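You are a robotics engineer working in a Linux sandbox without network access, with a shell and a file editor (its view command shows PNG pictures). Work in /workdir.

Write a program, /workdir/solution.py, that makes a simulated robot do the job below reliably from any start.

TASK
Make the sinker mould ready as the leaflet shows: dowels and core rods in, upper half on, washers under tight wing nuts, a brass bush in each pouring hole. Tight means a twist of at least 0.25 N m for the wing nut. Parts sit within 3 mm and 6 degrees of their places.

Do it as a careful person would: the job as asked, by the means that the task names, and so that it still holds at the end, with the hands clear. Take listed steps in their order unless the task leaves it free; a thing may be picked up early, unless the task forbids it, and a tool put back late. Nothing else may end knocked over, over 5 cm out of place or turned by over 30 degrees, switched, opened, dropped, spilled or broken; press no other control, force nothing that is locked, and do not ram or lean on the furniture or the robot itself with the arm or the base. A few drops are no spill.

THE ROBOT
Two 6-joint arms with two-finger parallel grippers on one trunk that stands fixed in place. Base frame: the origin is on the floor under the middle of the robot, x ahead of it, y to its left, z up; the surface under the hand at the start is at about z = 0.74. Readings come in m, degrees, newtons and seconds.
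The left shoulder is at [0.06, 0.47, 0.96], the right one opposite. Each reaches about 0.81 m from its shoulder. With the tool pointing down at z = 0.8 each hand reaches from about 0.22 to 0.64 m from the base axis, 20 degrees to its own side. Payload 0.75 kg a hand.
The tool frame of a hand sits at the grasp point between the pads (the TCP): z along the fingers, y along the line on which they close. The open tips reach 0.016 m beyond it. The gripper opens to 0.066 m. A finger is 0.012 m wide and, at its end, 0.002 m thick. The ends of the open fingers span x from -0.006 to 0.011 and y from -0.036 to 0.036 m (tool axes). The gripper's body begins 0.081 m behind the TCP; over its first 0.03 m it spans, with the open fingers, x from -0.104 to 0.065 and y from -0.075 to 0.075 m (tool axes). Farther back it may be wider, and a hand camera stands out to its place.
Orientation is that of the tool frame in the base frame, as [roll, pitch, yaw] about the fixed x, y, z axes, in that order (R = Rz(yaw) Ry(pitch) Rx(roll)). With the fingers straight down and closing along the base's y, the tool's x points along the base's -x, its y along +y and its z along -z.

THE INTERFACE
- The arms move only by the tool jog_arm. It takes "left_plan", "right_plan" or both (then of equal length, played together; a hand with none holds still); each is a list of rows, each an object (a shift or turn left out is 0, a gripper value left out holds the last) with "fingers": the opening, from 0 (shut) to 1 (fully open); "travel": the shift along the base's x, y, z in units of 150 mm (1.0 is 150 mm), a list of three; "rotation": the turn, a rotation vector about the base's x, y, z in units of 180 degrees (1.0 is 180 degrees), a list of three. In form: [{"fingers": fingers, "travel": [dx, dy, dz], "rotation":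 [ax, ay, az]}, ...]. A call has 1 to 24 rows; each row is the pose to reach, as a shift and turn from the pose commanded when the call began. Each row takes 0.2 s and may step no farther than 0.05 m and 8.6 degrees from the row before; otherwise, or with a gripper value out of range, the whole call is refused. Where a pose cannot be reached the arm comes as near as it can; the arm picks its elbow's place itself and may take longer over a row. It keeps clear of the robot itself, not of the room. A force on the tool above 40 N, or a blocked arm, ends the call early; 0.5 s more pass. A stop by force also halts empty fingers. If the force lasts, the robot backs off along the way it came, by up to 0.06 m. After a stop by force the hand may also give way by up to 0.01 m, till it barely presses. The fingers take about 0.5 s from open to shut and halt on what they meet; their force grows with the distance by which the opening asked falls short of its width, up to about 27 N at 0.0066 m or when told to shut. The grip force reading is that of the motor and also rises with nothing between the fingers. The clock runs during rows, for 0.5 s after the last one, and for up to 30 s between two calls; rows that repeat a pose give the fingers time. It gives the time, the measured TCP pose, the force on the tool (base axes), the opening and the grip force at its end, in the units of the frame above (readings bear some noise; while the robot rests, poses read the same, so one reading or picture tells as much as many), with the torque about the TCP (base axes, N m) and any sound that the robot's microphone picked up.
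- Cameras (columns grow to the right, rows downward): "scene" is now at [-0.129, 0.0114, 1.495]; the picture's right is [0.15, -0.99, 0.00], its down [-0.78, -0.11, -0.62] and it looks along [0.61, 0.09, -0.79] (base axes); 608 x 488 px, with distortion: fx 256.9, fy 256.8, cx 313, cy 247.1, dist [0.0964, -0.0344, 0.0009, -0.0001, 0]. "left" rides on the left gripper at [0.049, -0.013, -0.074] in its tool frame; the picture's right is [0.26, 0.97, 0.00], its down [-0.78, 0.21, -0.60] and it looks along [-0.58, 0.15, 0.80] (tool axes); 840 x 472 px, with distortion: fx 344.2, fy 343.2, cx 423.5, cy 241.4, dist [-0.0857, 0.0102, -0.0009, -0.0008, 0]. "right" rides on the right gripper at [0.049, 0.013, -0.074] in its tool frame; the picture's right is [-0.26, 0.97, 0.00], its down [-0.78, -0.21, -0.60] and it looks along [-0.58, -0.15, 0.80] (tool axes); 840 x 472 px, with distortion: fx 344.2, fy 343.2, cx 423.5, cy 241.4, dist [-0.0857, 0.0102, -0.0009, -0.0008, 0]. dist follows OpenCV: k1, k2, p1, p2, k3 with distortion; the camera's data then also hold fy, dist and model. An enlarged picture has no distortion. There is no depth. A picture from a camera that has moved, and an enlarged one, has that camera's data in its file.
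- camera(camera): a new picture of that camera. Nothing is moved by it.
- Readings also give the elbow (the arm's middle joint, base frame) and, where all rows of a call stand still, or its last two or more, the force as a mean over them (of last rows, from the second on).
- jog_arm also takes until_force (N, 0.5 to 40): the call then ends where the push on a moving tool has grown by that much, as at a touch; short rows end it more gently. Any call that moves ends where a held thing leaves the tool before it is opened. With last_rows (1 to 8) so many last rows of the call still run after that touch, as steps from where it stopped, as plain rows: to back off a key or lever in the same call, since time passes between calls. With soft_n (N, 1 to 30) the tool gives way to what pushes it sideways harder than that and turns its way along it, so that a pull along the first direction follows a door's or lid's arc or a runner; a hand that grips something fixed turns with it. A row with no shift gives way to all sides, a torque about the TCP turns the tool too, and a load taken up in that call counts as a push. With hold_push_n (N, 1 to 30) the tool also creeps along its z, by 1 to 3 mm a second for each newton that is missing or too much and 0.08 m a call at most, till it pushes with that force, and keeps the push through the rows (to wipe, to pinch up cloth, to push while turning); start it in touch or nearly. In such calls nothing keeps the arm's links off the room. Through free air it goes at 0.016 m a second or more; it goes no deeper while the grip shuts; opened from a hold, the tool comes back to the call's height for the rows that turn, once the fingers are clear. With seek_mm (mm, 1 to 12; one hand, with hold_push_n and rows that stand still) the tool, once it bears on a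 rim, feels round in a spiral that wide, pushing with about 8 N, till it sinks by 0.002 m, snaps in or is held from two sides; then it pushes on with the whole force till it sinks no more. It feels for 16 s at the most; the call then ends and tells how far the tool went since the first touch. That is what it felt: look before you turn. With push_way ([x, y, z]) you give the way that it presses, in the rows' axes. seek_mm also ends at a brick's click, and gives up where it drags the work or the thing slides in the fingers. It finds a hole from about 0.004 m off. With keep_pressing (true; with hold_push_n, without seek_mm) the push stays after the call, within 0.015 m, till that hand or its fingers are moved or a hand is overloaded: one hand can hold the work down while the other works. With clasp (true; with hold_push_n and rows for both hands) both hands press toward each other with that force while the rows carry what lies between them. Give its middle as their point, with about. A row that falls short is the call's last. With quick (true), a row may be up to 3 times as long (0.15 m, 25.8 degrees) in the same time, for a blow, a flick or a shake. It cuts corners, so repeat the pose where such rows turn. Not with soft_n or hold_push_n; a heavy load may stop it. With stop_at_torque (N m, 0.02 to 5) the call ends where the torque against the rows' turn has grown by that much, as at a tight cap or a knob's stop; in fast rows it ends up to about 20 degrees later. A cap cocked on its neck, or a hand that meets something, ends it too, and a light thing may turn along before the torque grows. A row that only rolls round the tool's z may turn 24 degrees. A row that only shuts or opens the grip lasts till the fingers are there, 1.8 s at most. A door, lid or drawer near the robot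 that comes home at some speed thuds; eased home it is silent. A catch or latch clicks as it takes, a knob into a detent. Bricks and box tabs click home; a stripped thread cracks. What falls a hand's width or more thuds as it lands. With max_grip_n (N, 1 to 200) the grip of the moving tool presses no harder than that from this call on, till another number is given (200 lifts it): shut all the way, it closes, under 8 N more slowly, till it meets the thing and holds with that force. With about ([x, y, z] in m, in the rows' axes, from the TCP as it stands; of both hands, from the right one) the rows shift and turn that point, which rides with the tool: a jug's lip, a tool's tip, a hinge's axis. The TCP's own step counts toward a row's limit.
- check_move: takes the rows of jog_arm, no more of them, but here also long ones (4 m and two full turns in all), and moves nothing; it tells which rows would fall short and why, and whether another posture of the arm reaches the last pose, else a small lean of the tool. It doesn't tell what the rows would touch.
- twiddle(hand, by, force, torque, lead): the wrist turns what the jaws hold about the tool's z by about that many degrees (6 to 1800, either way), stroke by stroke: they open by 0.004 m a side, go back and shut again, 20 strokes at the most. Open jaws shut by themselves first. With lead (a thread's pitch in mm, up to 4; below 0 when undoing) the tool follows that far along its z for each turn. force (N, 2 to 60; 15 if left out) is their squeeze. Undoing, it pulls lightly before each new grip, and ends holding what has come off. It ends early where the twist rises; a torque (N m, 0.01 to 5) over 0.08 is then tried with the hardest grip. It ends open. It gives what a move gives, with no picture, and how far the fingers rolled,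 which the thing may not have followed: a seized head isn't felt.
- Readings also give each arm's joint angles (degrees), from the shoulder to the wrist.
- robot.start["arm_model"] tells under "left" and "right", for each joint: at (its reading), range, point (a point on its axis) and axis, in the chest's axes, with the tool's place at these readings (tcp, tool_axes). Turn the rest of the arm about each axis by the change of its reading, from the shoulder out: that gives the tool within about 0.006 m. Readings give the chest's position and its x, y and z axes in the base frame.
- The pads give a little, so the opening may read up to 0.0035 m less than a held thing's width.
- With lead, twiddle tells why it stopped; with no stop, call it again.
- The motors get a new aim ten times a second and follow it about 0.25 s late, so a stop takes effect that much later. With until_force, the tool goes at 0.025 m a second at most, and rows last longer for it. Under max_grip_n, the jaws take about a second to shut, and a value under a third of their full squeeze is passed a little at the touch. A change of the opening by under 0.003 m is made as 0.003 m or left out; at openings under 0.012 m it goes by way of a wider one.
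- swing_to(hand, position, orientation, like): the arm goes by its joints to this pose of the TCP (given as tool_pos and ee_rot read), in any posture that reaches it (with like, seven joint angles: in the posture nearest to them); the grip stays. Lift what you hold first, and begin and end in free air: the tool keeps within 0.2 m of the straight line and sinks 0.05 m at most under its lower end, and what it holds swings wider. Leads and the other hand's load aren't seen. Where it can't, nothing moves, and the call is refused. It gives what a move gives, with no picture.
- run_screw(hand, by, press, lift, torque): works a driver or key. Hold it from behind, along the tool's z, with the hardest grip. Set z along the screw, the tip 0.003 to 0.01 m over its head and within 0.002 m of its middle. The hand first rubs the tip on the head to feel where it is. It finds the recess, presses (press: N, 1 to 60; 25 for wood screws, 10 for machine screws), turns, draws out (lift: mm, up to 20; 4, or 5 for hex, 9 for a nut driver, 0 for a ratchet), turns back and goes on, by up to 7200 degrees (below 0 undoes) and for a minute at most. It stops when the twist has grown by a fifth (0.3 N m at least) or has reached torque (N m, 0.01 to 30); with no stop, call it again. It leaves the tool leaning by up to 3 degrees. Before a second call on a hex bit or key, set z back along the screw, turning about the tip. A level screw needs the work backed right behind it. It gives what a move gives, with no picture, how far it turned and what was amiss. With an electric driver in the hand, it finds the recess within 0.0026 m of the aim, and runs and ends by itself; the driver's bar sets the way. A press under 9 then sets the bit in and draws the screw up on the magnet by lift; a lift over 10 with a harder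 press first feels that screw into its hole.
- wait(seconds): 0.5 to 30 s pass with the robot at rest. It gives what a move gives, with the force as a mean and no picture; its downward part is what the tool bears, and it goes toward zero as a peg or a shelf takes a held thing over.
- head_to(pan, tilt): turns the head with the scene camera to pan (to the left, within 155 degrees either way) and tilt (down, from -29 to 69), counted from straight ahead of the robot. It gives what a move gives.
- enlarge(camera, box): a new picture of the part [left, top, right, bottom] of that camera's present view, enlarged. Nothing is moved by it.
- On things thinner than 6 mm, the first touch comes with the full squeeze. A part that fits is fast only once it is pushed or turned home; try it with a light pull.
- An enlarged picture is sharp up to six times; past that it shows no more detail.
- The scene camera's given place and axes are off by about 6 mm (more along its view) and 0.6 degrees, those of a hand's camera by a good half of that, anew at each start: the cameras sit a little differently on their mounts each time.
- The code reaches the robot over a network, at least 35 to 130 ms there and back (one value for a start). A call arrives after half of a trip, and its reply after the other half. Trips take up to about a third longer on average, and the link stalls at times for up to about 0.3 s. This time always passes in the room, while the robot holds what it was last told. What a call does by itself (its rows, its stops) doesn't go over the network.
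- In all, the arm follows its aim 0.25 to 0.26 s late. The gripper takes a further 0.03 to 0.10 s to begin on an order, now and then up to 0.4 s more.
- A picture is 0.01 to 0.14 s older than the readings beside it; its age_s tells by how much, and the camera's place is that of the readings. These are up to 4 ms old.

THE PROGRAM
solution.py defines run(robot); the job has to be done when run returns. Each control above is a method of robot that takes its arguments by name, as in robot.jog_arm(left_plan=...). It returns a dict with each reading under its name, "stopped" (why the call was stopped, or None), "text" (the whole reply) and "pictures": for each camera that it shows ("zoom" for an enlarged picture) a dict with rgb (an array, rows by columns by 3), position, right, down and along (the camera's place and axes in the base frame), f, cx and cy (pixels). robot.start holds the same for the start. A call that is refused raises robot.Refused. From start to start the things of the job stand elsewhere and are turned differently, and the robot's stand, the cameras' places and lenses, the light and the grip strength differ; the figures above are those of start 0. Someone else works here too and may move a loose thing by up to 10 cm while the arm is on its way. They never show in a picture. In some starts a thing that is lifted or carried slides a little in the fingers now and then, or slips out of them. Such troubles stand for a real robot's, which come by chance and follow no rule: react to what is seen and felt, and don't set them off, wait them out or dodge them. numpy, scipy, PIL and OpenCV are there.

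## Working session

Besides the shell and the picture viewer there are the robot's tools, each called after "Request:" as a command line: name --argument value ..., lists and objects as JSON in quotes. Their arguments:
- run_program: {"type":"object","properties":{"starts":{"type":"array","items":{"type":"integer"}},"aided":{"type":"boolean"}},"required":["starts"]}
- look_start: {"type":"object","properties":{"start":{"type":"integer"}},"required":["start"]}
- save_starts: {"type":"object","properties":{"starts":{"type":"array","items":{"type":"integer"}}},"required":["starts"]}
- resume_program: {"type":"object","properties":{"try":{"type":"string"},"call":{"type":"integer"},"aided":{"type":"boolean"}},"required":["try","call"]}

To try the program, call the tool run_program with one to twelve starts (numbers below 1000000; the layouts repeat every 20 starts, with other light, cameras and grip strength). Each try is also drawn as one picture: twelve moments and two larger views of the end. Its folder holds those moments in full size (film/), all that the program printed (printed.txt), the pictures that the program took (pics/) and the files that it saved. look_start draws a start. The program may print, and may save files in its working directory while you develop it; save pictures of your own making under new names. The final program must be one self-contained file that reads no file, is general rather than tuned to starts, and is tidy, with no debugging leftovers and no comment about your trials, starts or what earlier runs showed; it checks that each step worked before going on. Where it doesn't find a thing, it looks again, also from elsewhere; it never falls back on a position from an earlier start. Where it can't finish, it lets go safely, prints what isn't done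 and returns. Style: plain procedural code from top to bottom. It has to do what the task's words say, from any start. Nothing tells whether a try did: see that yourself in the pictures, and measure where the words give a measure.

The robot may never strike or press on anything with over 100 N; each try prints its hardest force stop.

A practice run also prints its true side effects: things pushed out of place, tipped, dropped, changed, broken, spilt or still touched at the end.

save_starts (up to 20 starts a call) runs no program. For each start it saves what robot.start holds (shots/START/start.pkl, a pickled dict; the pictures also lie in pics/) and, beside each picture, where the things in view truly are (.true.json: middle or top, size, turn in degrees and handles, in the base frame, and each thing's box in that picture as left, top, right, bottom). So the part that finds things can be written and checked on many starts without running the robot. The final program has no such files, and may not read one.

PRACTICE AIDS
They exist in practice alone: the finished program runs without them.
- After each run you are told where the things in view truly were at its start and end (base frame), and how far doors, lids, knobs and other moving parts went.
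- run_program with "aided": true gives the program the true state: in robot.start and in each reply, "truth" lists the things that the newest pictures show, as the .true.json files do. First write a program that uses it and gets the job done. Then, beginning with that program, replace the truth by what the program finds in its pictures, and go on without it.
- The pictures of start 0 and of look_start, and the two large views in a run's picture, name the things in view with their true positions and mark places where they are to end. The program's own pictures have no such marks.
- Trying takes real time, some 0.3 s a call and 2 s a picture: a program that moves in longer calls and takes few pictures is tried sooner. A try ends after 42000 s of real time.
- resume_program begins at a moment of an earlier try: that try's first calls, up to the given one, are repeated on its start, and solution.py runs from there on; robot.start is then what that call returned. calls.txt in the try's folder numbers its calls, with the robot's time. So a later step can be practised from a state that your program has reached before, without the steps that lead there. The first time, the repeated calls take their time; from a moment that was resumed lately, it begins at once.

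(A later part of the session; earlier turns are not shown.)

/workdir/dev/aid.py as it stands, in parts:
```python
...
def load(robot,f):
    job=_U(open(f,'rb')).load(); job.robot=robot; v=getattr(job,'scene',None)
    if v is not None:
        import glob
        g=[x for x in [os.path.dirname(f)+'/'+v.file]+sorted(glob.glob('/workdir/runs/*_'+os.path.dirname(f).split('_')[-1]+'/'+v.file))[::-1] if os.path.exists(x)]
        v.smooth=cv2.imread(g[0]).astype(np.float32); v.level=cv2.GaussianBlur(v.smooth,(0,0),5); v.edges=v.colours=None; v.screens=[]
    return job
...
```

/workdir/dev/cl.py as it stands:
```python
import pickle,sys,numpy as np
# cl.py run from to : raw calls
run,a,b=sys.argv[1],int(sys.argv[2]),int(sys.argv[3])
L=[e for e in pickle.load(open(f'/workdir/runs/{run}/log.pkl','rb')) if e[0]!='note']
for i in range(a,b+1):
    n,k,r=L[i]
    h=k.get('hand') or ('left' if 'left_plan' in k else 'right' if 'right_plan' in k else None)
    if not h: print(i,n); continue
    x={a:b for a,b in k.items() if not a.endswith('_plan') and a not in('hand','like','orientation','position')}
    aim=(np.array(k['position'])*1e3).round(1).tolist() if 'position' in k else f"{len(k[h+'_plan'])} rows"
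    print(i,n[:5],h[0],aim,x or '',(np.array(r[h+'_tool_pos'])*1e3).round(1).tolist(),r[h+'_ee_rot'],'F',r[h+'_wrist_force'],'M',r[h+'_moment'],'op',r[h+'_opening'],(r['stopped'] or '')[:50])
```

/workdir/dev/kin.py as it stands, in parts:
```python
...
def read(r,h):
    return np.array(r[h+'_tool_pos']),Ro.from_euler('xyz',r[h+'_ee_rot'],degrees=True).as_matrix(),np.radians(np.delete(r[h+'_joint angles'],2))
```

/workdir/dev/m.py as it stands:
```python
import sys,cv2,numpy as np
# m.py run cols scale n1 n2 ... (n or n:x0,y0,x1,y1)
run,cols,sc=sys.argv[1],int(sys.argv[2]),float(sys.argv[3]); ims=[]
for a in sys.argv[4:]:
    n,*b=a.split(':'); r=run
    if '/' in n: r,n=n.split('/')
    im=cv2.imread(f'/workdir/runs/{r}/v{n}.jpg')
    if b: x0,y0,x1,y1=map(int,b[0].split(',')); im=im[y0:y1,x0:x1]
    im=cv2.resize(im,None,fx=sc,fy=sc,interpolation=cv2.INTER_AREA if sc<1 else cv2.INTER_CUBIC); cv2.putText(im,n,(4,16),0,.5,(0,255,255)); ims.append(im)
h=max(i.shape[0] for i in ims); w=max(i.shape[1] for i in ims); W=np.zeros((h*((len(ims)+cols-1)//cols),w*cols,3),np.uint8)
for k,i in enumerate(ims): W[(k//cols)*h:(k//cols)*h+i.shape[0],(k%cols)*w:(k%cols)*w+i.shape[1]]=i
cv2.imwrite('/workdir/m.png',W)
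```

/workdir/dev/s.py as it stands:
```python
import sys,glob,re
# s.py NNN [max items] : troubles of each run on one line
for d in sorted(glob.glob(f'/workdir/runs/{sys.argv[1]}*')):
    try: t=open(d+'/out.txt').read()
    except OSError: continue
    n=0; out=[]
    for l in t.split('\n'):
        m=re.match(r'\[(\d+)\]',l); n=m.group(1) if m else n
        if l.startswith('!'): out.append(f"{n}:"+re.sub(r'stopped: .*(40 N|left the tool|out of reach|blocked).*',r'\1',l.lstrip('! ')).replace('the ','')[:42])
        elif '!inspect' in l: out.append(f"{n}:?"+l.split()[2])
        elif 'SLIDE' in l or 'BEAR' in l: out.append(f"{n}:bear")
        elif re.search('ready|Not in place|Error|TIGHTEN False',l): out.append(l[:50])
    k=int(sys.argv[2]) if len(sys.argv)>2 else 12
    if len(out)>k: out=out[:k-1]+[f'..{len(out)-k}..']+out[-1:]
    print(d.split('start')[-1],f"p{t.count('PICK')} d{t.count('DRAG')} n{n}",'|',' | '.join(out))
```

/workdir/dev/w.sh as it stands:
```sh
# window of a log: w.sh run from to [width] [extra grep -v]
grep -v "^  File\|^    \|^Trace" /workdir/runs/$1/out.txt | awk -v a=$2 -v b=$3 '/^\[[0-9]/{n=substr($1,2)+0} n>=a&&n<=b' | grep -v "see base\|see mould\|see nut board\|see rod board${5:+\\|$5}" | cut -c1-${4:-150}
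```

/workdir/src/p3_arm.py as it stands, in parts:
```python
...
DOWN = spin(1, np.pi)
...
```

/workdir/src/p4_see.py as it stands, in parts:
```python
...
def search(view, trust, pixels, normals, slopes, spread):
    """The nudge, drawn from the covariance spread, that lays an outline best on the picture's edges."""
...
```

Request:
run_program --starts '[261,263,291,260,267,269,270,274,275,277,278,279]' --aided true

```text
start 261: the program ran to its end; ended at 1930 s after 1287 calls; force stops 0; side effects: none; picture: runs/047_start261/film.png
truly, at the start (base frame, m): sinker mould base middle [0.5, 0.012, 0.77], turned -12.0 degrees; core rod middle [0.503, 0.426, 0.758], turned -115.0 degrees; brass sprue bush middle [0.575, 0.473, 0.751], turned 2.0 degrees; core rod middle [0.676, 0.424, 0.751], turned -55.0 degrees; brass sprue bush middle [0.478, 0.357, 0.763], turned 145.0 degrees; core rod middle [0.494, 0.315, 0.758], turned -90.0 degrees; brass sprue bush middle [0.605, 0.315, 0.765], turned -90.0 degrees; core rod middle [0.494, 0.269, 0.758], turned -90.0 degrees; brass sprue bush middle [0.408, 0.445, 0.751], turned -88.0 degrees; core rod middle [0.423, 0.209, 0.746], turned -5.0 degrees; brass sprue bush middle [0.585, 0.163, 0.751], turned -179.0 degrees; upper mould half middle [0.562, -0.24, 0.76], turned -80.0 degrees; steel dowel middle [0.678, -0.318, 0.755], turned 129.0 degrees; thick washer middle [0.418, -0.174, 0.761], turned -80.0 degrees; steel dowel middle [0.461, -0.227, 0.767], turned -68.0 degrees; thick washer middle [0.428, -0.233, 0.761], turned -80.0 degrees
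truly, at the end (base frame, m): sinker mould base middle [0.439, 0.026, 0.77], turned 69.0 degrees; core rod middle [0.436, 0.028, 0.772], turned 69.0 degrees; brass sprue bush middle [0.41, 0.001, 0.791], turned -15.0 degrees; core rod middle [0.422, -0.003, 0.772], turned 69.0 degrees; brass sprue bush middle [0.434, 0.065, 0.791], turned 115.0 degrees; core rod middle [0.459, 0.092, 0.772], turned 69.0 degrees; brass sprue bush middle [0.446, 0.097, 0.791], turned 177.0 degrees; core rod middle [0.446, 0.061, 0.772], turned 69.0 degrees; brass sprue bush middle [0.423, 0.033, 0.791], turned 9.0 degrees; core rod middle [0.41, -0.035, 0.772], turned 69.0 degrees; brass sprue bush middle [0.399, -0.03, 0.791], turned -54.0 degrees; upper mould half middle [0.422, 0.034, 0.78], turned 69.0 degrees; steel dowel middle [0.44, 0.122, 0.772], turned -164.0 degrees; thick washer middle [0.46, 0.132, 0.79], turned 4.0 degrees; steel dowel middle [0.376, -0.045, 0.772], turned 10.0 degrees; thick washer middle [0.385, -0.066, 0.79], turned -54.0 degrees

start 263: the program ran to its end; ended at 1546 s after 1136 calls; force stops 0; side effects: none; picture: runs/047_start263/film.png
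truly, at the start (base frame, m): sinker mould base middle [0.529, 0.058, 0.77], turned -90.0 degrees; core rod middle [0.509, 0.48, 0.758], turned -16.0 degrees; brass sprue bush middle [0.424, 0.432, 0.751], turned -97.0 degrees; core rod middle [0.5, 0.405, 0.758], turned -92.0 degrees; brass sprue bush middle [0.409, 0.394, 0.751], turned 88.0 degrees; core rod middle [0.499, 0.359, 0.758], turned -92.0 degrees; brass sprue bush middle [0.609, 0.356, 0.765], turned -92.0 degrees; core rod middle [0.497, 0.313, 0.758], turned -92.0 degrees; brass sprue bush middle [0.608, 0.31, 0.765], turned -92.0 degrees; core rod middle [0.43, 0.51, 0.758], turned 36.0 degrees; brass sprue bush middle [0.557, 0.519, 0.751], turned -177.0 degrees; upper mould half middle [0.605, -0.225, 0.76], turned -90.0 degrees; steel dowel middle [0.665, -0.29, 0.745], turned 90.0 degrees; thick washer middle [0.475, -0.135, 0.761], turned -90.0 degrees; steel dowel middle [0.692, -0.269, 0.755], turned -62.0 degrees; thick washer middle [0.475, -0.195, 0.761], turned -90.0 degrees
truly, at the end (base frame, m): sinker mould base middle [0.401, 0.046, 0.77], turned -90.0 degrees; core rod middle [0.404, 0.046, 0.772], turned -90.0 degrees; brass sprue bush middle [0.418, 0.115, 0.791], turned -148.0 degrees; core rod middle [0.406, 0.08, 0.772], turned -91.0 degrees; brass sprue bush middle [0.419, 0.046, 0.791], turned -134.0 degrees; core rod middle [0.405, 0.114, 0.772], turned -91.0 degrees; brass sprue bush middle [0.418, 0.013, 0.791], turned -123.0 degrees; core rod middle [0.406, 0.012, 0.772], turned -91.0 degrees; brass sprue bush middle [0.419, 0.081, 0.791], turned -128.0 degrees; core rod middle [0.405, -0.022, 0.772], turned -91.0 degrees; brass sprue bush middle [0.418, -0.021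, 0.791], turned 29.0 degrees; upper mould half middle [0.419, 0.047, 0.78], turned -90.0 degrees; steel dowel middle [0.434, 0.135, 0.772], turned 59.0 degrees; thick washer middle [0.419, 0.152, 0.79], turned 29.0 degrees; steel dowel middle [0.433, -0.043, 0.772], turned -11.0 degrees; thick washer middle [0.418, -0.06, 0.79], turned -81.0 degrees

start 291: the program ran to its end; ended at 1457 s after 1031 calls; force stops 0; side effects: none; picture: runs/047_start291/film.png
truly, at the start (base frame, m): sinker mould base middle [0.527, -0.035, 0.77], turned -88.0 degrees; core rod middle [0.408, 0.397, 0.758], turned -46.0 degrees; brass sprue bush middle [0.591, 0.378, 0.763], turned 5.0 degrees; core rod middle [0.445, 0.327, 0.758], turned -93.0 degrees; brass sprue bush middle [0.522, 0.438, 0.751], turned -14.0 degrees; core rod middle [0.444, 0.265, 0.758], turned -90.0 degrees; brass sprue bush middle [0.555, 0.265, 0.765], turned -90.0 degrees; core rod middle [0.444, 0.219, 0.758], turned -90.0 degrees; brass sprue bush middle [0.517, 0.209, 0.763], turned 95.0 degrees; core rod middle [0.353, 0.125, 0.751], turned 122.0 degrees; brass sprue bush middle [0.562, 0.126, 0.754], turned 158.0 degrees; upper mould half middle [0.555, -0.325, 0.76], turned -90.0 degrees; steel dowel middle [0.437, -0.358, 0.767], turned -168.0 degrees; thick washer middle [0.425, -0.235, 0.761], turned -90.0 degrees; steel dowel middle [0.497, -0.272, 0.767], turned -49.0 degrees; thick washer middle [0.425, -0.295, 0.761], turned -90.0 degrees
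truly, at the end (base frame, m): sinker mould base middle [0.355, -0.006, 0.77], turned -93.0 degrees; core rod middle [0.356, -0.074, 0.772], turned -93.0 degrees; brass sprue bush middle [0.378, 0.062, 0.791], turned -69.0 degrees; core rod middle [0.364, 0.062, 0.772], turned -93.0 degrees; brass sprue bush middle [0.374, -0.007, 0.791], turned 86.0 degrees; core rod middle [0.357, -0.04, 0.772], turned -93.0 degrees; brass sprue bush middle [0.376, 0.027, 0.791], turned -113.0 degrees; core rod middle [0.362, 0.028, 0.772], turned -93.0 degrees; brass sprue bush middle [0.371, -0.074, 0.791], turned -120.0 degrees; core rod middle [0.361, -0.006, 0.772], turned -93.0 degrees; brass sprue bush middle [0.372, -0.04, 0.791], turned -174.0 degrees; upper mould half middle [0.374, -0.006, 0.78], turned -93.0 degrees; steel dowel middle [0.383, -0.096, 0.772], turned -151.0 degrees; thick washer middle [0.379, 0.099, 0.79], turned -165.0 degrees; steel dowel middle [0.394, 0.081, 0.772], turned -49.0 degrees; thick washer middle [0.368, -0.113, 0.79], turned -72.0 degrees

start 260: the program ran to its end; ended at 2049 s after 1288 calls; force stops 0; side effects: none; picture: runs/047_start260/film.png
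truly, at the start (base frame, m): sinker mould base middle [0.445, 0.026, 0.77], turned 43.0 degrees; core rod middle [0.491, 0.478, 0.746], turned 18.0 degrees; brass sprue bush middle [0.304, 0.347, 0.751], turned -91.0 degrees; core rod middle [0.394, 0.361, 0.758], turned -90.0 degrees; brass sprue bush middle [0.355, 0.472, 0.751], turned -179.0 degrees; core rod middle [0.394, 0.315, 0.758], turned -90.0 degrees; brass sprue bush middle [0.505, 0.315, 0.765], turned -90.0 degrees; core rod middle [0.394, 0.269, 0.758], turned -90.0 degrees; brass sprue bush middle [0.382, 0.416, 0.763], turned -97.0 degrees; core rod middle [0.394, 0.223, 0.758], turned -90.0 degrees; brass sprue bush middle [0.318, 0.294, 0.751], turned -61.0 degrees; upper mould half middle [0.505, -0.275, 0.76], turned -90.0 degrees; steel dowel middle [0.32, -0.318, 0.755], turned 95.0 degrees; thick washer middle [0.375, -0.185, 0.761], turned -90.0 degrees; steel dowel middle [0.455, -0.308, 0.767], turned 59.0 degrees; thick washer middle [0.375, -0.245, 0.761], turned -90.0 degrees
truly, at the end (base frame, m): sinker mould base middle [0.303, 0.04, 0.77], turned 93.0 degrees; core rod middle [0.303, -0.028, 0.772], turned 3.0 degrees; brass sprue bush middle [0.289, -0.029, 0.791], turned 114.0 degrees; core rod middle [0.295, 0.108, 0.772], turned 93.0 degrees; brass sprue bush middle [0.281, 0.107, 0.791], turned 162.0 degrees; core rod middle [0.297, 0.074, 0.772], turned 93.0 degrees; brass sprue bush middle [0.283, 0.073, 0.791], turned -128.0 degrees; core rod middle [0.301, 0.006, 0.772], turned 93.0 degrees; brass sprue bush middle [0.285, 0.039, 0.791], turned -143.0 degrees; core rod middle [0.3, 0.04, 0.772], turned 93.0 degrees; brass sprue bush middle [0.288, 0.005, 0.791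], turned -116.0 degrees; upper mould half middle [0.285, 0.039, 0.78], turned 93.0 degrees; thick washer middle [0.28, 0.145, 0.79], turned -137.0 degrees; steel dowel middle [0.275, -0.051, 0.772], turned 158.0 degrees; thick washer middle [0.291, -0.067, 0.79], turned -67.0 degrees; wing nut middle [0.28, 0.145, 0.803], turned -98.0 degrees

start 267: the program ran to its end; ended at 1418 s after 1043 calls; force stops 0; side effects: none; picture: runs/047_start267/film.png
truly, at the start (base frame, m): sinker mould base middle [0.508, 0.013, 0.77], turned 12.0 degrees; core rod middle [0.444, 0.457, 0.758], turned -90.0 degrees; brass sprue bush middle [0.461, 0.415, 0.763], turned -159.0 degrees; core rod middle [0.36, 0.388, 0.746], turned 18.0 degrees; brass sprue bush middle [0.598, 0.459, 0.763], turned -165.0 degrees; core rod middle [0.444, 0.365, 0.758], turned -90.0 degrees; brass sprue bush middle [0.555, 0.365, 0.765], turned -90.0 degrees; core rod middle [0.444, 0.319, 0.758], turned -90.0 degrees; brass sprue bush middle [0.555, 0.319, 0.765], turned -90.0 degrees; core rod middle [0.389, 0.196, 0.751], turned -179.0 degrees; brass sprue bush middle [0.555, 0.273, 0.765], turned -90.0 degrees; upper mould half middle [0.555, -0.225, 0.76], turned -90.0 degrees; steel dowel middle [0.358, -0.307, 0.755], turned 67.0 degrees; thick washer middle [0.425, -0.135, 0.761], turned -90.0 degrees; steel dowel middle [0.445, -0.241, 0.767], turned 33.0 degrees; thick washer middle [0.425, -0.195, 0.761], turned -90.0 degrees
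truly, at the end (base frame, m): sinker mould base middle [0.423, 0.029, 0.77], turned 39.0 degrees; core rod middle [0.368, -0.011, 0.772], turned 40.0 degrees; brass sprue bush middle [0.386, 0.023, 0.791], turned 52.0 degrees; core rod middle [0.473, 0.076, 0.772], turned 39.0 degrees; brass sprue bush middle [0.412, 0.044, 0.791], turned 145.0 degrees; core rod middle [0.447, 0.055, 0.772], turned 39.0 degrees; brass sprue bush middle [0.36, 0.001, 0.791], turned -80.0 degrees; core rod middle [0.42, 0.033, 0.772], turned 39.0 degrees; brass sprue bush middle [0.464, 0.087, 0.791], turned -82.0 degrees; core rod middle [0.394, 0.012, 0.772], turned 39.0 degrees; brass sprue bush middle [0.439, 0.065, 0.791], turned -84.0 degrees; upper mould half middle [0.412, 0.044, 0.78], turned 40.0 degrees; steel dowel middle [0.471, 0.112, 0.772], turned 37.0 degrees; thick washer middle [0.494, 0.11, 0.79], turned -143.0 degrees; steel dowel middle [0.334, -0.002, 0.772], turned 64.0 degrees; thick washer middle [0.33, -0.024, 0.79], turned -71.0 degrees

start 269: the program ran to its end; ended at 1531 s after 1076 calls; force stops 0; side effects: none; picture: runs/047_start269/film.png
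truly, at the start (base frame, m): sinker mould base middle [0.431, 0.075, 0.77], turned 160.0 degrees; core rod middle [0.356, 0.469, 0.758], turned 117.0 degrees; brass sprue bush middle [0.426, 0.414, 0.768], turned 100.0 degrees; core rod middle [0.437, 0.28, 0.758], turned 91.0 degrees; brass sprue bush middle [0.472, 0.432, 0.763], turned -48.0 degrees; core rod middle [0.393, 0.363, 0.758], turned -88.0 degrees; brass sprue bush middle [0.504, 0.368, 0.765], turned -88.0 degrees; core rod middle [0.395, 0.317, 0.758], turned -88.0 degrees; brass sprue bush middle [0.532, 0.471, 0.763], turned 78.0 degrees; core rod middle [0.449, 0.51, 0.746], turned 3.0 degrees; brass sprue bush middle [0.359, 0.271, 0.763], turned 6.0 degrees; upper mould half middle [0.505, -0.225, 0.76], turned -90.0 degrees; steel dowel middle [0.343, -0.327, 0.767], turned -174.0 degrees; thick washer middle [0.375, -0.135, 0.761], turned -90.0 degrees; steel dowel middle [0.41, -0.291, 0.767], turned 27.0 degrees; thick washer middle [0.375, -0.195, 0.761], turned -90.0 degrees
truly, at the end (base frame, m): sinker mould base middle [0.387, 0.037, 0.77], turned -139.0 degrees; core rod middle [0.365, 0.012, 0.772], turned -139.0 degrees; brass sprue bush middle [0.4, 0.024, 0.791], turned 171.0 degrees; core rod middle [0.39, 0.035, 0.772], turned -139.0 degrees; brass sprue bush middle [0.349, -0.021, 0.791], turned 22.0 degrees; core rod middle [0.442, 0.078, 0.772], turned -139.0 degrees; brass sprue bush middle [0.426, 0.046, 0.791], turned -119.0 degrees; core rod middle [0.416, 0.057, 0.772], turned -139.0 degrees; brass sprue bush middle [0.374, 0.002, 0.791], turned 18.0 degrees; core rod middle [0.34, -0.011, 0.772], turned -49.0 degrees; brass sprue bush middle [0.452, 0.068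, 0.791], turned -114.0 degrees; upper mould half middle [0.401, 0.024, 0.78], turned -139.0 degrees; thick washer middle [0.479, 0.094, 0.79], turned -112.0 degrees; steel dowel middle [0.342, -0.046, 0.772], turned -4.0 degrees; thick washer middle [0.32, -0.046, 0.79], turned -68.0 degrees; wing nut middle [0.319, -0.046, 0.803], turned 165.0 degrees

start 270: the program ran to its end; ended at 1473 s after 1023 calls; force stops 0; side effects: none; picture: runs/047_start270/film.png
truly, at the start (base frame, m): sinker mould base middle [0.442, -0.041, 0.77], turned 161.0 degrees; core rod middle [0.477, 0.314, 0.758], turned -72.0 degrees; brass sprue bush middle [0.563, 0.426, 0.751], turned 180.0 degrees; core rod middle [0.597, 0.357, 0.758], turned 176.0 degrees; brass sprue bush middle [0.474, 0.426, 0.751], turned -180.0 degrees; core rod middle [0.444, 0.265, 0.758], turned -90.0 degrees; brass sprue bush middle [0.555, 0.265, 0.765], turned -90.0 degrees; core rod middle [0.444, 0.219, 0.758], turned -90.0 degrees; brass sprue bush middle [0.555, 0.219, 0.765], turned -90.0 degrees; core rod middle [0.415, 0.146, 0.758], turned -155.0 degrees; brass sprue bush middle [0.555, 0.173, 0.765], turned -90.0 degrees; upper mould half middle [0.56, -0.313, 0.76], turned -91.0 degrees; thick washer middle [0.433, -0.22, 0.761], turned -91.0 degrees; steel dowel middle [0.393, -0.378, 0.767], turned -150.0 degrees; thick washer middle [0.431, -0.28, 0.761], turned -91.0 degrees; wing nut middle [0.353, -0.322, 0.748], turned -144.0 degrees
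truly, at the end (base frame, m): sinker mould base middle [0.347, -0.008, 0.77], turned 86.0 degrees; core rod middle [0.343, -0.008, 0.772], turned 85.0 degrees; brass sprue bush middle [0.324, -0.074, 0.791], turned -1.0 degrees; core rod middle [0.337, -0.075, 0.772], turned 85.0 degrees; brass sprue bush middle [0.335, 0.061, 0.791], turned 7.0 degrees; core rod middle [0.345, 0.026, 0.772], turned 86.0 degrees; brass sprue bush middle [0.332, 0.027, 0.791], turned -134.0 degrees; core rod middle [0.34, -0.041, 0.772], turned 86.0 degrees; brass sprue bush middle [0.329, -0.006, 0.791], turned -144.0 degrees; core rod middle [0.347, 0.06, 0.772], turned 86.0 degrees; brass sprue bush middle [0.327, -0.04, 0.791], turned -134.0 degrees; upper mould half middle [0.33, -0.006, 0.78], turned 86.0 degrees; steel dowel middle [0.309, -0.094, 0.772], turned -31.0 degrees; thick washer middle [0.337, 0.1, 0.79], turned -176.0 degrees; steel dowel middle [0.321, 0.083, 0.772], turned 65.0 degrees; thick washer middle [0.322, -0.112, 0.79], turned -54.0 degrees

start 274: the program ran to its end; ended at 1429 s after 934 calls; force stops 0; side effects: none; picture: runs/047_start274/film.png
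truly, at the start (base frame, m): sinker mould base middle [0.463, -0.018, 0.77], turned 86.0 degrees; core rod middle [0.413, 0.368, 0.758], turned -139.0 degrees; brass sprue bush middle [0.517, 0.323, 0.763], turned 58.0 degrees; core rod middle [0.523, 0.43, 0.751], turned -7.0 degrees; brass sprue bush middle [0.368, 0.128, 0.751], turned 143.0 degrees; core rod middle [0.444, 0.265, 0.758], turned -90.0 degrees; brass sprue bush middle [0.555, 0.265, 0.765], turned -90.0 degrees; core rod middle [0.444, 0.219, 0.758], turned -90.0 degrees; brass sprue bush middle [0.555, 0.219, 0.765], turned -90.0 degrees; core rod middle [0.444, 0.173, 0.758], turned -90.0 degrees; brass sprue bush middle [0.593, 0.42, 0.751], turned 0.0 degrees; upper mould half middle [0.555, -0.325, 0.76], turned -90.0 degrees; steel dowel middle [0.496, -0.314, 0.767], turned -9.0 degrees; thick washer middle [0.425, -0.235, 0.761], turned -90.0 degrees; steel dowel middle [0.474, -0.417, 0.767], turned 94.0 degrees; thick washer middle [0.425, -0.295, 0.761], turned -90.0 degrees
truly, at the end (base frame, m): sinker mould base middle [0.392, -0.016, 0.77], turned 63.0 degrees; core rod middle [0.419, 0.047, 0.772], turned 64.0 degrees; brass sprue bush middle [0.393, 0.023, 0.791], turned 20.0 degrees; core rod middle [0.358, -0.075, 0.772], turned 63.0 degrees; brass sprue bush middle [0.377, -0.008, 0.791], turned 36.0 degrees; core rod middle [0.389, -0.014, 0.772], turned 64.0 degrees; brass sprue bush middle [0.408, 0.053, 0.791], turned -177.0 degrees; core rod middle [0.403, 0.016, 0.772], turned 63.0 degrees; brass sprue bush middle [0.362, -0.038, 0.791], turned -117.0 degrees; core rod middle [0.374, -0.045, 0.772], turned 63.0 degrees; brass sprue bush middle [0.346, -0.069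, 0.791], turned 78.0 degrees; upper mould half middle [0.377, -0.008, 0.78], turned 63.0 degrees; steel dowel middle [0.323, -0.081, 0.772], turned 44.0 degrees; thick washer middle [0.424, 0.086, 0.79], turned -157.0 degrees; steel dowel middle [0.403, 0.078, 0.772], turned -3.0 degrees; thick washer middle [0.329, -0.103, 0.79], turned -67.0 degrees

start 275: the program ran to its end; ended at 1433 s after 989 calls; force stops 0; side effects: none; picture: runs/047_start275/film.png
truly, at the start (base frame, m): sinker mould base middle [0.398, 0.07, 0.77], turned 95.0 degrees; core rod middle [0.366, 0.441, 0.758], turned -163.0 degrees; brass sprue bush middle [0.462, 0.439, 0.763], turned 139.0 degrees; core rod middle [0.477, 0.533, 0.751], turned -5.0 degrees; brass sprue bush middle [0.573, 0.482, 0.751], turned 88.0 degrees; core rod middle [0.389, 0.37, 0.758], turned -91.0 degrees; brass sprue bush middle [0.499, 0.369, 0.765], turned -91.0 degrees; core rod middle [0.388, 0.324, 0.758], turned -91.0 degrees; brass sprue bush middle [0.412, 0.416, 0.763], turned -3.0 degrees; core rod middle [0.388, 0.278, 0.758], turned -91.0 degrees; brass sprue bush middle [0.411, 0.453, 0.763], turned -179.0 degrees; upper mould half middle [0.501, -0.226, 0.76], turned -87.0 degrees; steel dowel middle [0.347, -0.311, 0.767], turned -63.0 degrees; thick washer middle [0.367, -0.142, 0.761], turned -87.0 degrees; steel dowel middle [0.444, -0.19, 0.767], turned 66.0 degrees; thick washer middle [0.37, -0.202, 0.761], turned -87.0 degrees
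truly, at the end (base frame, m): sinker mould base middle [0.31, 0.045, 0.77], turned 101.0 degrees; core rod middle [0.32, -0.023, 0.772], turned 101.0 degrees; brass sprue bush middle [0.28, 0.108, 0.791], turned 92.0 degrees; core rod middle [0.299, 0.077, 0.772], turned 102.0 degrees; brass sprue bush middle [0.307, -0.027, 0.791], turned 2.0 degrees; core rod middle [0.307, 0.043, 0.772], turned 101.0 degrees; brass sprue bush middle [0.3, 0.007, 0.791], turned -140.0 degrees; core rod middle [0.293, 0.11, 0.772], turned 101.0 degrees; brass sprue bush middle [0.294, 0.04, 0.791], turned -22.0 degrees; core rod middle [0.313, 0.01, 0.772], turned 101.0 degrees; brass sprue bush middle [0.287, 0.074, 0.791], turned 134.0 degrees; upper mould half middle [0.293, 0.04, 0.78], turned 101.0 degrees; steel dowel middle [0.261, 0.125, 0.772], turned -84.0 degrees; thick washer middle [0.272, 0.145, 0.79], turned -145.0 degrees; steel dowel middle [0.296, -0.049, 0.772], turned 8.0 degrees; thick washer middle [0.314, -0.063, 0.79], turned -55.0 degrees

start 277: the program ran to its end; ended at 4564 s after 1888 calls; force stops 0; side effects: mould nut on the floor; picture: runs/047_start277/film.png
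truly, at the start (base frame, m): sinker mould base middle [0.453, -0.012, 0.77], turned 147.0 degrees; core rod middle [0.394, 0.407, 0.758], turned -90.0 degrees; brass sprue bush middle [0.301, 0.382, 0.751], turned -88.0 degrees; core rod middle [0.557, 0.457, 0.746], turned -87.0 degrees; brass sprue bush middle [0.369, 0.444, 0.763], turned 136.0 degrees; core rod middle [0.394, 0.315, 0.758], turned -90.0 degrees; brass sprue bush middle [0.505, 0.315, 0.765], turned -90.0 degrees; core rod middle [0.394, 0.269, 0.758], turned -90.0 degrees; brass sprue bush middle [0.471, 0.43, 0.763], turned 160.0 degrees; core rod middle [0.394, 0.223, 0.758], turned -90.0 degrees; brass sprue bush middle [0.42, 0.364, 0.763], turned -106.0 degrees; upper mould half middle [0.505, -0.275, 0.76], turned -90.0 degrees; steel dowel middle [0.417, -0.368, 0.767], turned 51.0 degrees; thick washer middle [0.375, -0.185, 0.761], turned -90.0 degrees; steel dowel middle [0.434, -0.221, 0.767], turned -83.0 degrees; thick washer middle [0.375, -0.245, 0.761], turned -90.0 degrees
truly, at the end (base frame, m): sinker mould base middle [0.302, 0.015, 0.77], turned 86.0 degrees; core rod middle [0.3, 0.049, 0.772], turned 85.0 degrees; brass sprue bush middle [0.283, 0.301, 0.751], turned -130.0 degrees; core rod middle [0.293, -0.053, 0.772], turned 85.0 degrees; brass sprue bush middle [0.369, 0.444, 0.763], turned 136.0 degrees; core rod middle [0.297, 0.016, 0.772], turned 86.0 degrees; brass sprue bush middle [0.505, 0.315, 0.765], turned -90.0 degrees; core rod middle [0.303, 0.083, 0.772], turned 85.0 degrees; brass sprue bush middle [0.471, 0.43, 0.763], turned 160.0 degrees; core rod middle [0.294, -0.018, 0.772], turned 85.0 degrees; brass sprue bush middle [0.42, 0.364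, 0.763], turned -106.0 degrees; upper mould half middle [0.285, 0.016, 0.78], turned 85.0 degrees; thick washer middle [0.293, 0.122, 0.791], turned 135.0 degrees; thick washer middle [0.276, -0.089, 0.79], turned -63.0 degrees; wing nut middle [0.276, -0.09, 0.803], turned 159.0 degrees; mould rod board middle [0.44, 0.315, 0.751], turned -90.0 degrees

start 278: the program ran to its end; ended at 1459 s after 1017 calls; force stops 0; side effects: none; picture: runs/047_start278/film.png
truly, at the start (base frame, m): sinker mould base middle [0.439, -0.023, 0.77], turned -143.0 degrees; core rod middle [0.482, 0.113, 0.746], turned 105.0 degrees; brass sprue bush middle [0.37, 0.341, 0.763], turned 0.0 degrees; core rod middle [0.466, 0.416, 0.758], turned -24.0 degrees; brass sprue bush middle [0.42, 0.177, 0.763], turned -153.0 degrees; core rod middle [0.394, 0.265, 0.758], turned -90.0 degrees; brass sprue bush middle [0.505, 0.265, 0.765], turned -90.0 degrees; core rod middle [0.394, 0.219, 0.758], turned -90.0 degrees; brass sprue bush middle [0.372, 0.388, 0.763], turned 174.0 degrees; core rod middle [0.315, 0.208, 0.746], turned 175.0 degrees; brass sprue bush middle [0.472, 0.182, 0.763], turned -68.0 degrees; upper mould half middle [0.307, -0.422, 0.755], turned -83.0 degrees; steel dowel middle [0.493, -0.352, 0.767], turned -12.0 degrees; thick washer middle [0.375, -0.235, 0.761], turned -90.0 degrees; steel dowel middle [0.463, -0.352, 0.767], turned 167.0 degrees; thick washer middle [0.375, -0.295, 0.761], turned -90.0 degrees
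truly, at the end (base frame, m): sinker mould base middle [0.344, -0.012, 0.77], turned -129.0 degrees; core rod middle [0.305, -0.068, 0.772], turned -130.0 degrees; brass sprue bush middle [0.315, -0.077, 0.791], turned 120.0 degrees; core rod middle [0.347, -0.014, 0.772], turned -130.0 degrees; brass sprue bush middle [0.401, 0.029, 0.791], turned 120.0 degrees; core rod middle [0.369, 0.012, 0.772], turned -130.0 degrees; brass sprue bush middle [0.38, 0.003, 0.791], turned -122.0 degrees; core rod middle [0.391, 0.038, 0.772], turned -130.0 degrees; brass sprue bush middle [0.358, -0.023, 0.791], turned -103.0 degrees; core rod middle [0.326, -0.041, 0.772], turned -130.0 degrees; brass sprue bush middle [0.337, -0.05, 0.791], turned -117.0 degrees; upper mould half middle [0.358, -0.024, 0.78], turned -129.0 degrees; steel dowel middle [0.426, 0.036, 0.772], turned -102.0 degrees; thick washer middle [0.425, 0.059, 0.79], turned -147.0 degrees; steel dowel middle [0.313, -0.101, 0.772], turned -20.0 degrees; thick washer middle [0.291, -0.104, 0.79], turned -66.0 degrees

start 279: the program ran to its end; ended at 1405 s after 1035 calls; force stops 0; side effects: none; picture: runs/047_start279/film.png
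truly, at the start (base frame, m): sinker mould base middle [0.44, -0.011, 0.77], turned 164.0 degrees; core rod middle [0.425, 0.384, 0.758], turned -46.0 degrees; brass sprue bush middle [0.316, 0.296, 0.751], turned 35.0 degrees; core rod middle [0.356, 0.352, 0.758], turned -175.0 degrees; brass sprue bush middle [0.573, 0.369, 0.751], turned -90.0 degrees; core rod middle [0.394, 0.265, 0.758], turned -90.0 degrees; brass sprue bush middle [0.505, 0.265, 0.765], turned -90.0 degrees; core rod middle [0.394, 0.219, 0.758], turned -90.0 degrees; brass sprue bush middle [0.475, 0.195, 0.763], turned 43.0 degrees; core rod middle [0.352, 0.168, 0.758], turned -127.0 degrees; brass sprue bush middle [0.509, 0.112, 0.751], turned -173.0 degrees; upper mould half middle [0.53, -0.392, 0.76], turned 91.0 degrees; steel dowel middle [0.395, -0.412, 0.767], turned 112.0 degrees; thick washer middle [0.381, -0.245, 0.761], turned -89.0 degrees; steel dowel middle [0.307, -0.288, 0.755], turned -175.0 degrees; thick washer middle [0.381, -0.305, 0.761], turned -89.0 degrees
truly, at the end (base frame, m): sinker mould base middle [0.368, -0.008, 0.77], turned -125.0 degrees; core rod middle [0.334, -0.067, 0.772], turned -124.0 degrees; brass sprue bush middle [0.423, 0.038, 0.791], turned 100.0 degrees; core rod middle [0.353, -0.039, 0.772], turned -125.0 degrees; brass sprue bush middle [0.345, -0.074, 0.791], turned 109.0 degrees; core rod middle [0.373, -0.011, 0.772], turned -125.0 degrees; brass sprue bush middle [0.403, 0.01, 0.791], turned -166.0 degrees; core rod middle [0.392, 0.017, 0.772], turned -125.0 degrees; brass sprue bush middle [0.383, -0.017, 0.791], turned 18.0 degrees; core rod middle [0.411, 0.045, 0.772], turned -125.0 degrees; brass sprue bush middle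 [0.364, -0.046, 0.791], turned -177.0 degrees; upper mould half middle [0.383, -0.018, 0.78], turned -125.0 degrees; steel dowel middle [0.345, -0.1, 0.772], turned 118.0 degrees; thick washer middle [0.322, -0.106, 0.79], turned -75.0 degrees; steel dowel middle [0.446, 0.046, 0.772], turned 118.0 degrees; thick washer middle [0.443, 0.068, 0.79], turned 116.0 degrees
```

```bash
cd /workdir; python3 dev/s.py 047 14
```

```text
260 p24 d2 n1285 | 43:?dowel#4 | 51:?dowel#4 | 60:?dowel#4 | 68:?dowel#4 | 90:?dowel#4 | 150:?dowel#4 | 184:dowel is not where it was | 202:?dowel#4 | 378:a dowel has left its seat | 396:?dowel#4 | 400:?dowel#4 | 407:?dowel#4 | 411:?dowel#4 | ..30.. | The mould is ready.
261 p26 d8 n1284 | 290:dowel is not seen in hand | 431:rod is not where it was | 521:no steady grip for rod | The mould is ready.
263 p25 d3 n1133 | 596:nut is not seen in hand | 922:left arm left tool | 986:left arm left tool | The mould is ready.
267 p22 d3 n1039 | The mould is ready.
269 p22 d4 n1073 | 688:fingers do not get down to nut | 712:fingers do not get down to nut | 736:fingers do not get down to nut | The mould is ready.
270 p20 d6 n1020 | 277:rod is not where it was | The mould is ready.
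274 p19 d3 n931 | 72:?bush#15 | The mould is ready.
275 p21 d2 n985 | The mould is ready.
277 p15 d3 n1888 | 651:fingers do not get down to nut | 705:?nut#13 | 708:nut is not on its stud | 726:?nut#13 | 734:?nut#13 | 738:?nut#13 | 742:?nut#13 | 746:?nut#13 | 750:?nut#13 | 755:?nut#13 | 759:?nut#13 | 764:?nut#13 | 769:?nut#13 | ..110.. | Not in place: 1 nut, 5 bush
278 p22 d3 n1014 | The mould is ready.
279 p21 d5 n1032 | The mould is ready.
291 p23 d3 n1028 | 945:bush is not where it was | The mould is ready.
```

```bash
cd /workdir; bash dev/w.sh 047_start277 500 730 150 'misfit\|on stud\|jaws 22\|jaws 58' | head -90
```

```text
[503]   jaws 31.8 -> 31.5 N 0.0
[505]   see washer  0.84 w79 [-0.4, 0.1, 1.3, -0.1, 0.2, 0.0] err[-8.6, 4.7, 1.3] tilt 0/0
[505] SEATED washer#12 [0.1, 0.4, 1.3] 0.2
[505] PICK nut#14 [298.2, -394.8, 748.4] up [-0.01, 1.0, -0.01] right grip 34 cost 31.7/0.5
[508]   see nut  0.75 w132 [0.0, 0.1, -0.0, -1.0, 0.8, -0.1] tilt 92
[510]   see nut  0.74 w135 [-0.0, -0.2, 0.0, 0.3, -0.3, -0.0] tilt 91
[511]   jaws 19.4 -> 19.5 N 0.1
[516]   jaws 0.0 -> 9.6 N 30.7
[518]   see nut held 0.77 w105 [-0.3, 0.1, -0.2, 0.0, 2.1, 1.4] tilt 90
[518] SET DOWN [267.2, -28.0, 800.5] [ 0.1 -0.5  0.9] q [ 43.  58.  65.  52.  91. -44.]
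[521]   see nut held 0.75 w105 [0.0, 0.0, 0.0, -0.0, 0.8, -0.3] tilt 30
[528]   jaws 16.4 -> 16.1 N 0.1
[531]   see nut  0.70 w159 [-0.3, -0.5, -0.5, -6.0, -4.4, 6.1] tilt 7
[531] PICK nut#14 [272.7, -29.6, 797.5] up [-0.05, -0.12, 0.99] right grip 0 cost 0.9/0.5
[533]   see nut  0.64 w194 [0.4, 0.3, 0.5, 4.9, 5.1, -2.0] tilt 1
[535]   see nut  0.71 w186 [-0.1, -0.2, -0.1, -0.6, 0.3, 0.2] tilt 1
[536]   jaws 25.3 -> 25.5 N 0.1
[541]   jaws 0.0 -> 14.8 N 30.8
[543]   see nut held 0.72 w155 [-0.1, -0.0, -0.1, -0.3, 0.3, 0.1] tilt 1
[543] INSERT [-106.0, 18.0, 62.0]
[546]   see nut held 0.76 w157 [0.0, 0.0, -0.0, 0.1, 0.0, -0.1] tilt 0
[551]   see nut held 0.76 w160 [0.1, 0.0, -0.0, 0.1, 0.3, 0.1] tilt 1
[565] CAUGHT [-0.3, -0.0, 0.8] [0.  1.5 1.8] [ -5.1  -5.9 -12. ]
[642] TIGHTEN True [0.56, 0.67, 0.05]
[645] SEATED nut#14 [0.1, 0.2, 2.2] 0.1
[645] PICK nut#13 [317.4, -283.5, 749.5] up [0.38, 0.91, 0.18] right grip 21 cost 33.9/2.5
[648]   see nut  0.76 w159 [0.2, -0.3, -0.1, -1.2, -0.8, -0.7] tilt 79
[650]   see nut  0.75 w141 [-0.2, 0.1, -0.1, -0.1, 1.9, 0.5] tilt 80
[651]   jaws 13.9 -> 14.0 N 0.0
!! the fingers do not get down to the nut
[655] CLEAR
[669] SURVEY doubts [] rss 314
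[671] inspect nut#13 True [318.0, -283.5, 748.0] [-0.4, 0.2, 1.2] tilt 79
[671] PICK nut#13 [317.6, -283.3, 749.3] up [0.33, 0.92, 0.19] right grip 21 cost 34.1/2.7
[673]   see nut  0.75 w153 [0.0, 0.0, 0.0, -0.6, -0.7, -0.3] tilt 78
[675]   see nut  0.73 w150 [-0.1, 0.3, -0.1, 0.9, 2.3, 0.9] tilt 80
[676]   jaws 13.9 -> 14.0 N 0.1
[682]   jaws 0.0 -> 9.6 N 30.4
[684]   see nut held 0.74 w95 [-2.4, 0.2, -1.3, -3.0, -3.7, -2.1] tilt 86
[684] SET DOWN [271.0, 7.3, 800.5] [0.3 0.4 0.9] q [ 44.  56.  71.  62.  82. 143.]
[688]   see nut held 0.75 w98 [-0.1, 0.1, -0.1, -0.5, 0.9, -0.4] tilt 31
[695]   jaws 13.9 -> 13.5 N 0.0
[698]   see nut  NOT SEEN [0.0, 0.0, 0.0, 0.0, 0.0, 0.0] tilt 0
[705] discover left ['nut#13']
[705] !inspect nut#13 False [276.2, 4.2, 798.0] None 
!! the nut is not on its stud
[708] CLEAR
[722] discover scene ['nut#13']
[722] SURVEY doubts [] rss 314
[726] discover left ['nut#13']
[726] !inspect nut#13 False [284.9, 126.6, 798.0] None 
```

```bash
cd /workdir; ls runs/047_start277/v6[89]* runs/047_start277/v7[0-2]*; python3 dev/m.py 047_start277 3 0.45 684 688 698 701 705 708; python3 dev/cl.py 047_start277 688 698 | cut -c1-170
```

```text
runs/047_start277/v68.jpg
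runs/047_start277/v684.jpg
runs/047_start277/v688.jpg
runs/047_start277/v698.jpg
runs/047_start277/v70.jpg
runs/047_start277/v703.jpg
runs/047_start277/v705.jpg
runs/047_start277/v707.jpg
runs/047_start277/v708.jpg
runs/047_start277/v72.jpg
runs/047_start277/v722.jpg
runs/047_start277/v724.jpg
runs/047_start277/v726.jpg
runs/047_start277/v728.jpg
688 enlarge
689 swing r [293.4, -4.2, 819.9]  [291.8, -7.7, 813.2] [-116.9, 1.3, 54.7] F [-10.9, -9.2, 4.1] M [0.03, -0.17, -0.13] op 0.0096 
690 swing r [293.3, -4.9, 821.1]  [290.8, -9.1, 805.1] [-117.5, 1.6, 54.0] F [7.7, 7.1, -4.2] M [-0.08, 0.11, 0.19] op 0.0096 
691 swing r [293.4, -4.8, 817.2]  [291.3, -9.3, 802.1] [-117.9, 1.3, 53.5] F [8.0, 6.2, -3.4] M [-0.04, 0.1, 0.2] op 0.0096 
692 swing r [293.3, -4.8, 814.2]  [291.2, -8.7, 800.7] [-117.7, 1.0, 53.1] F [10.9, 5.8, -0.7] M [-0.01, 0.19, 0.18] op 0.0096 
693 swing r [296.4, -1.8, 817.0]  [291.2, -8.7, 800.7] [-117.8, 1.0, 53.1] F [-3.7, -5.1, 1.6] M [0.06, 0.24, 0.11] op 0.0096 
694 swing r [293.3, -4.9, 813.0]  [291.2, -8.6, 800.8] [-117.9, 1.0, 53.1] F [8.3, 3.7, 1.8] M [-0.02, 0.2, 0.21] op 0.0096 
695 jog_a r 1 rows  [290.4, -8.3, 802.4] [-117.7, 1.0, 53.1] F [-1.5, -1.3, 0.4] M [0.09, 0.22, 0.14] op 0.0135 
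696 jog_a r 6 rows  [309.6, -21.0, 804.1] [-117.6, 0.6, 53.2] F [-10.3, -9.4, 3.9] M [0.06, -0.12, -0.21] op 0.0135 
697 jog_a r 8 rows  [309.6, -21.0, 844.2] [-117.4, 0.4, 53.3] F [11.3, 9.5, -6.6] M [0.07, -0.12, -0.17] op 0.0135 
698 enlarge[ WARN:0@0.033] global loadsave.cpp:275 findDecoder imread_('/workdir/runs/047_start277/v701.jpg'): can't open/read file: check file path/integrity
Traceback (most recent call last):
  File "/workdir/dev/m.py", line 9, in <module>
    im=cv2.resize(im,None,fx=sc,fy=sc,interpolation=cv2.INTER_AREA if sc<1 else cv2.INTER_CUBIC); cv2.putText(im,n,(4,16),0,.5,(0,255,255)); ims.append(im)
cv2.error: OpenCV(4.12.0) /io/opencv/modules/imgproc/src/resize.cpp:4208: error: (-215:Assertion failed) !ssize.empty() in function 'resize'
```

View /workdir/m.png

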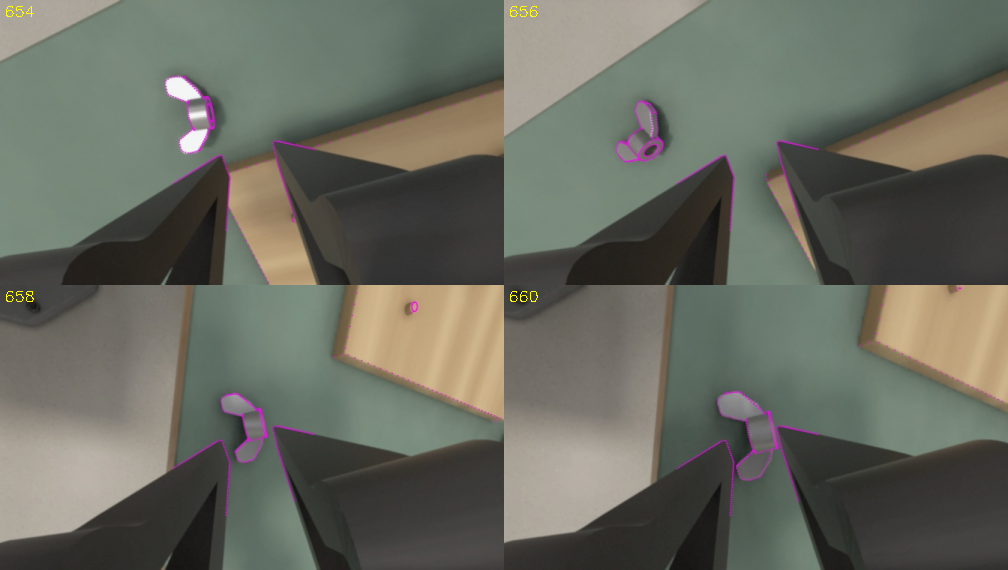

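```bash
cd /workdir; python3 dev/m.py 047_start277 2 0.6 675 684 688 698 703 705
```

```text
(no output)
```

View /workdir/m.png

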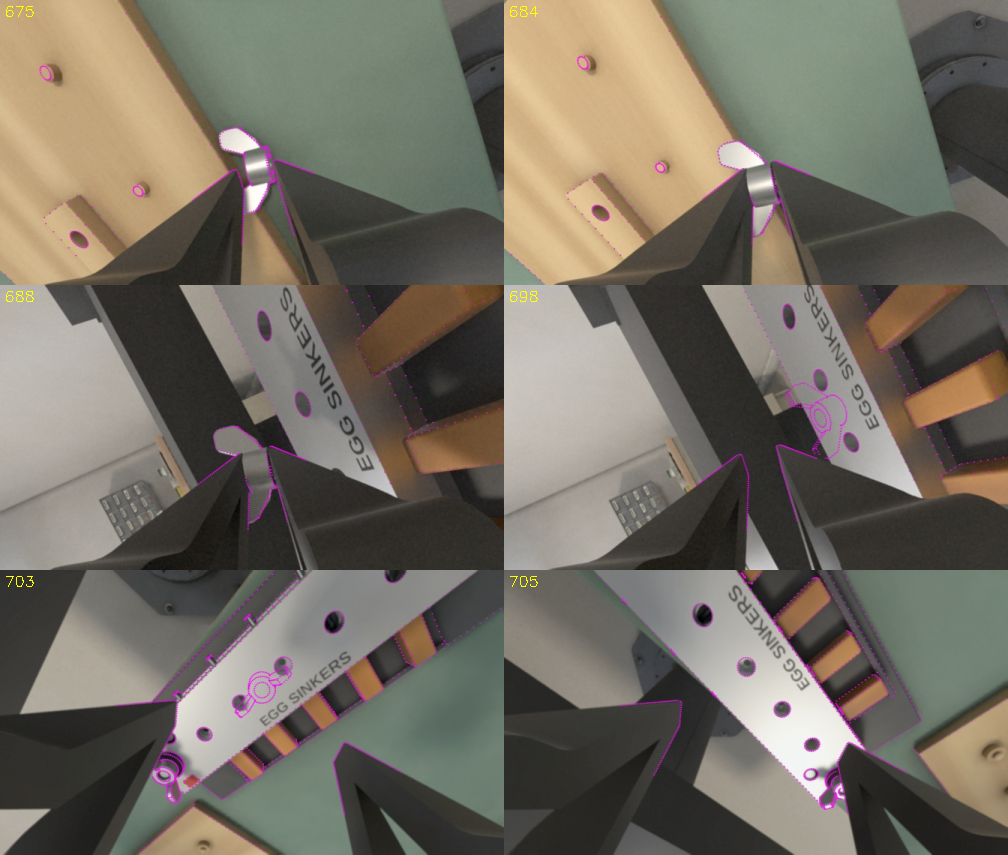

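```bash
cd /workdir; cat > dev/tip.py <<'E'
import glob,re,pickle,numpy as np,collections,sys
R=collections.defaultdict(list)
for d in sorted(glob.glob('/workdir/runs/04[1-9]_*')+glob.glob('/workdir/runs/05*')):
    try: t=open(d+'/out.txt').read().split('\n')
    except Exception: continue
    kind=None
    for i,l in enumerate(t):
        m=re.match(r'\[\d+\] PICK (\w+)',l)
        if m: kind=m[1]
        if 'SET DOWN' in l and kind=='nut' and l.split(']')[2].strip().endswith('0.9'):
            j=next((j for j in range(i,i+9) if 'jaws' in t[j]),None); k=next((k for k in range(j,j+6) if 'see nut ' in t[k] and 'board' not in t[k]),None) if j else None
            if not k: continue
            o=t[j].split()[2]; m=re.search(r'\[([-\d., ]+)\]',t[k][6:]); v=np.array(eval(m[1])); tilt=int(re.search(r'tilt (\d+)',t[k])[1])
            bad='NOT SEEN' in t[k] or tilt>20
            R[o].append((bad,np.hypot(*v[:2])))
            if bad: print(d[-12:],t[k][:6],o,l[6:70],'|',[x[:70] for x in t[k+1:k+4] if 'inspect' in x or 'PICK' in x][:1])
for o,r in R.items(): r=np.array(r); print(o,len(r),'bad',r[:,0].sum(),'shift',np.percentile(r[r[:,0]==0,1],[50,90,100]).round(1) if (r[:,0]==0).any() else '')
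L=[e for e in pickle.load(open('/workdir/runs/047_start277/log.pkl','rb')) if e[0]!='note']
for i in (695,696,697): print(i,{k:v for k,v in L[i][2].items() if 'sound' in k or 'heard' in k or 'mic' in k},[x for x in L[i][2]['text'].split('\n') if 'thud' in x or 'sound' in x])
E
python3 dev/tip.py
```

```text
041_start129 [635]  16.4 SET DOWN [329.4, 3.9, 800.5] [ 0.1 -0.5  0.9] q [  72.   39.  11 | ['[639] inspect nut#13 True [324.8, 1.7, 798.0] [-2.1, -0.8, 0.4] tilt 2']
041_start129 [988]  16.4 SET DOWN [330.7, 3.7, 800.5] [ 0.1 -0.5  0.9] q [  72.   38.  11 | ['[992] inspect nut#14 True [326.1, 2.5, 798.0] [0.5, 2.9, 0.1] tilt 2']
042_start146 [723]  16.4 SET DOWN [439.2, 76.7, 800.5] [-0.   0.5  0.9] q [ 67.  59.  63. | ['[727] inspect nut#14 True [435.2, 76.2, 798.0] [-2.5, -1.8, -0.1] err[']
042_start156 [796]  16.4 SET DOWN [417.5, -19.2, 800.5] [ 0.  -0.5  0.9] q [  68.   47.   | ['[800] inspect nut#14 True [412.9, -19.4, 798.0] [-2.7, -0.0, 0.1] tilt']
042_start157 [645]  13.9 SET DOWN [269.9, -24.5, 800.5] [0.3 0.4 0.9] q [ 43.  54.  73.   | ['[647] inspect nut#13 True [275.0, -27.7, 798.0] [1.0, -1.2, 0.3] tilt ']
047_start269 [781]  19.4 SET DOWN [410.3, 43.4, 800.5] [-0.  -0.5  0.9] q [43. 50. 73. 57 | ['[784] inspect nut#14 True [412.0, 39.3, 798.0] [3.6, 1.8, 0.3] tilt 1']
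047_start275 [636]  16.4 SET DOWN [284.6, 31.6, 800.5] [-0.1  0.5  0.9] q [ 44.  55.  76. | ['[640] inspect nut#14 True [290.5, 28.8, 798.0] [-18.8, 11.1, -3.6] til']
047_start277 [698]  13.9 SET DOWN [271.0, 7.3, 800.5] [0.3 0.4 0.9] q [ 44.  56.  71.  62 | ['[705] !inspect nut#13 False [276.2, 4.2, 798.0] None ']
16.4 100 bad 5.0 shift [1.5 2.4 3.8]
13.9 28 bad 2.0 shift [1.6 2.2 2.7]
19.4 23 bad 1.0 shift [1.  1.8 3.1]
695 {} []
696 {'heard': 'thud'} ['heard: thud']
697 {'heard': 'thud'} ['heard: thud']
```

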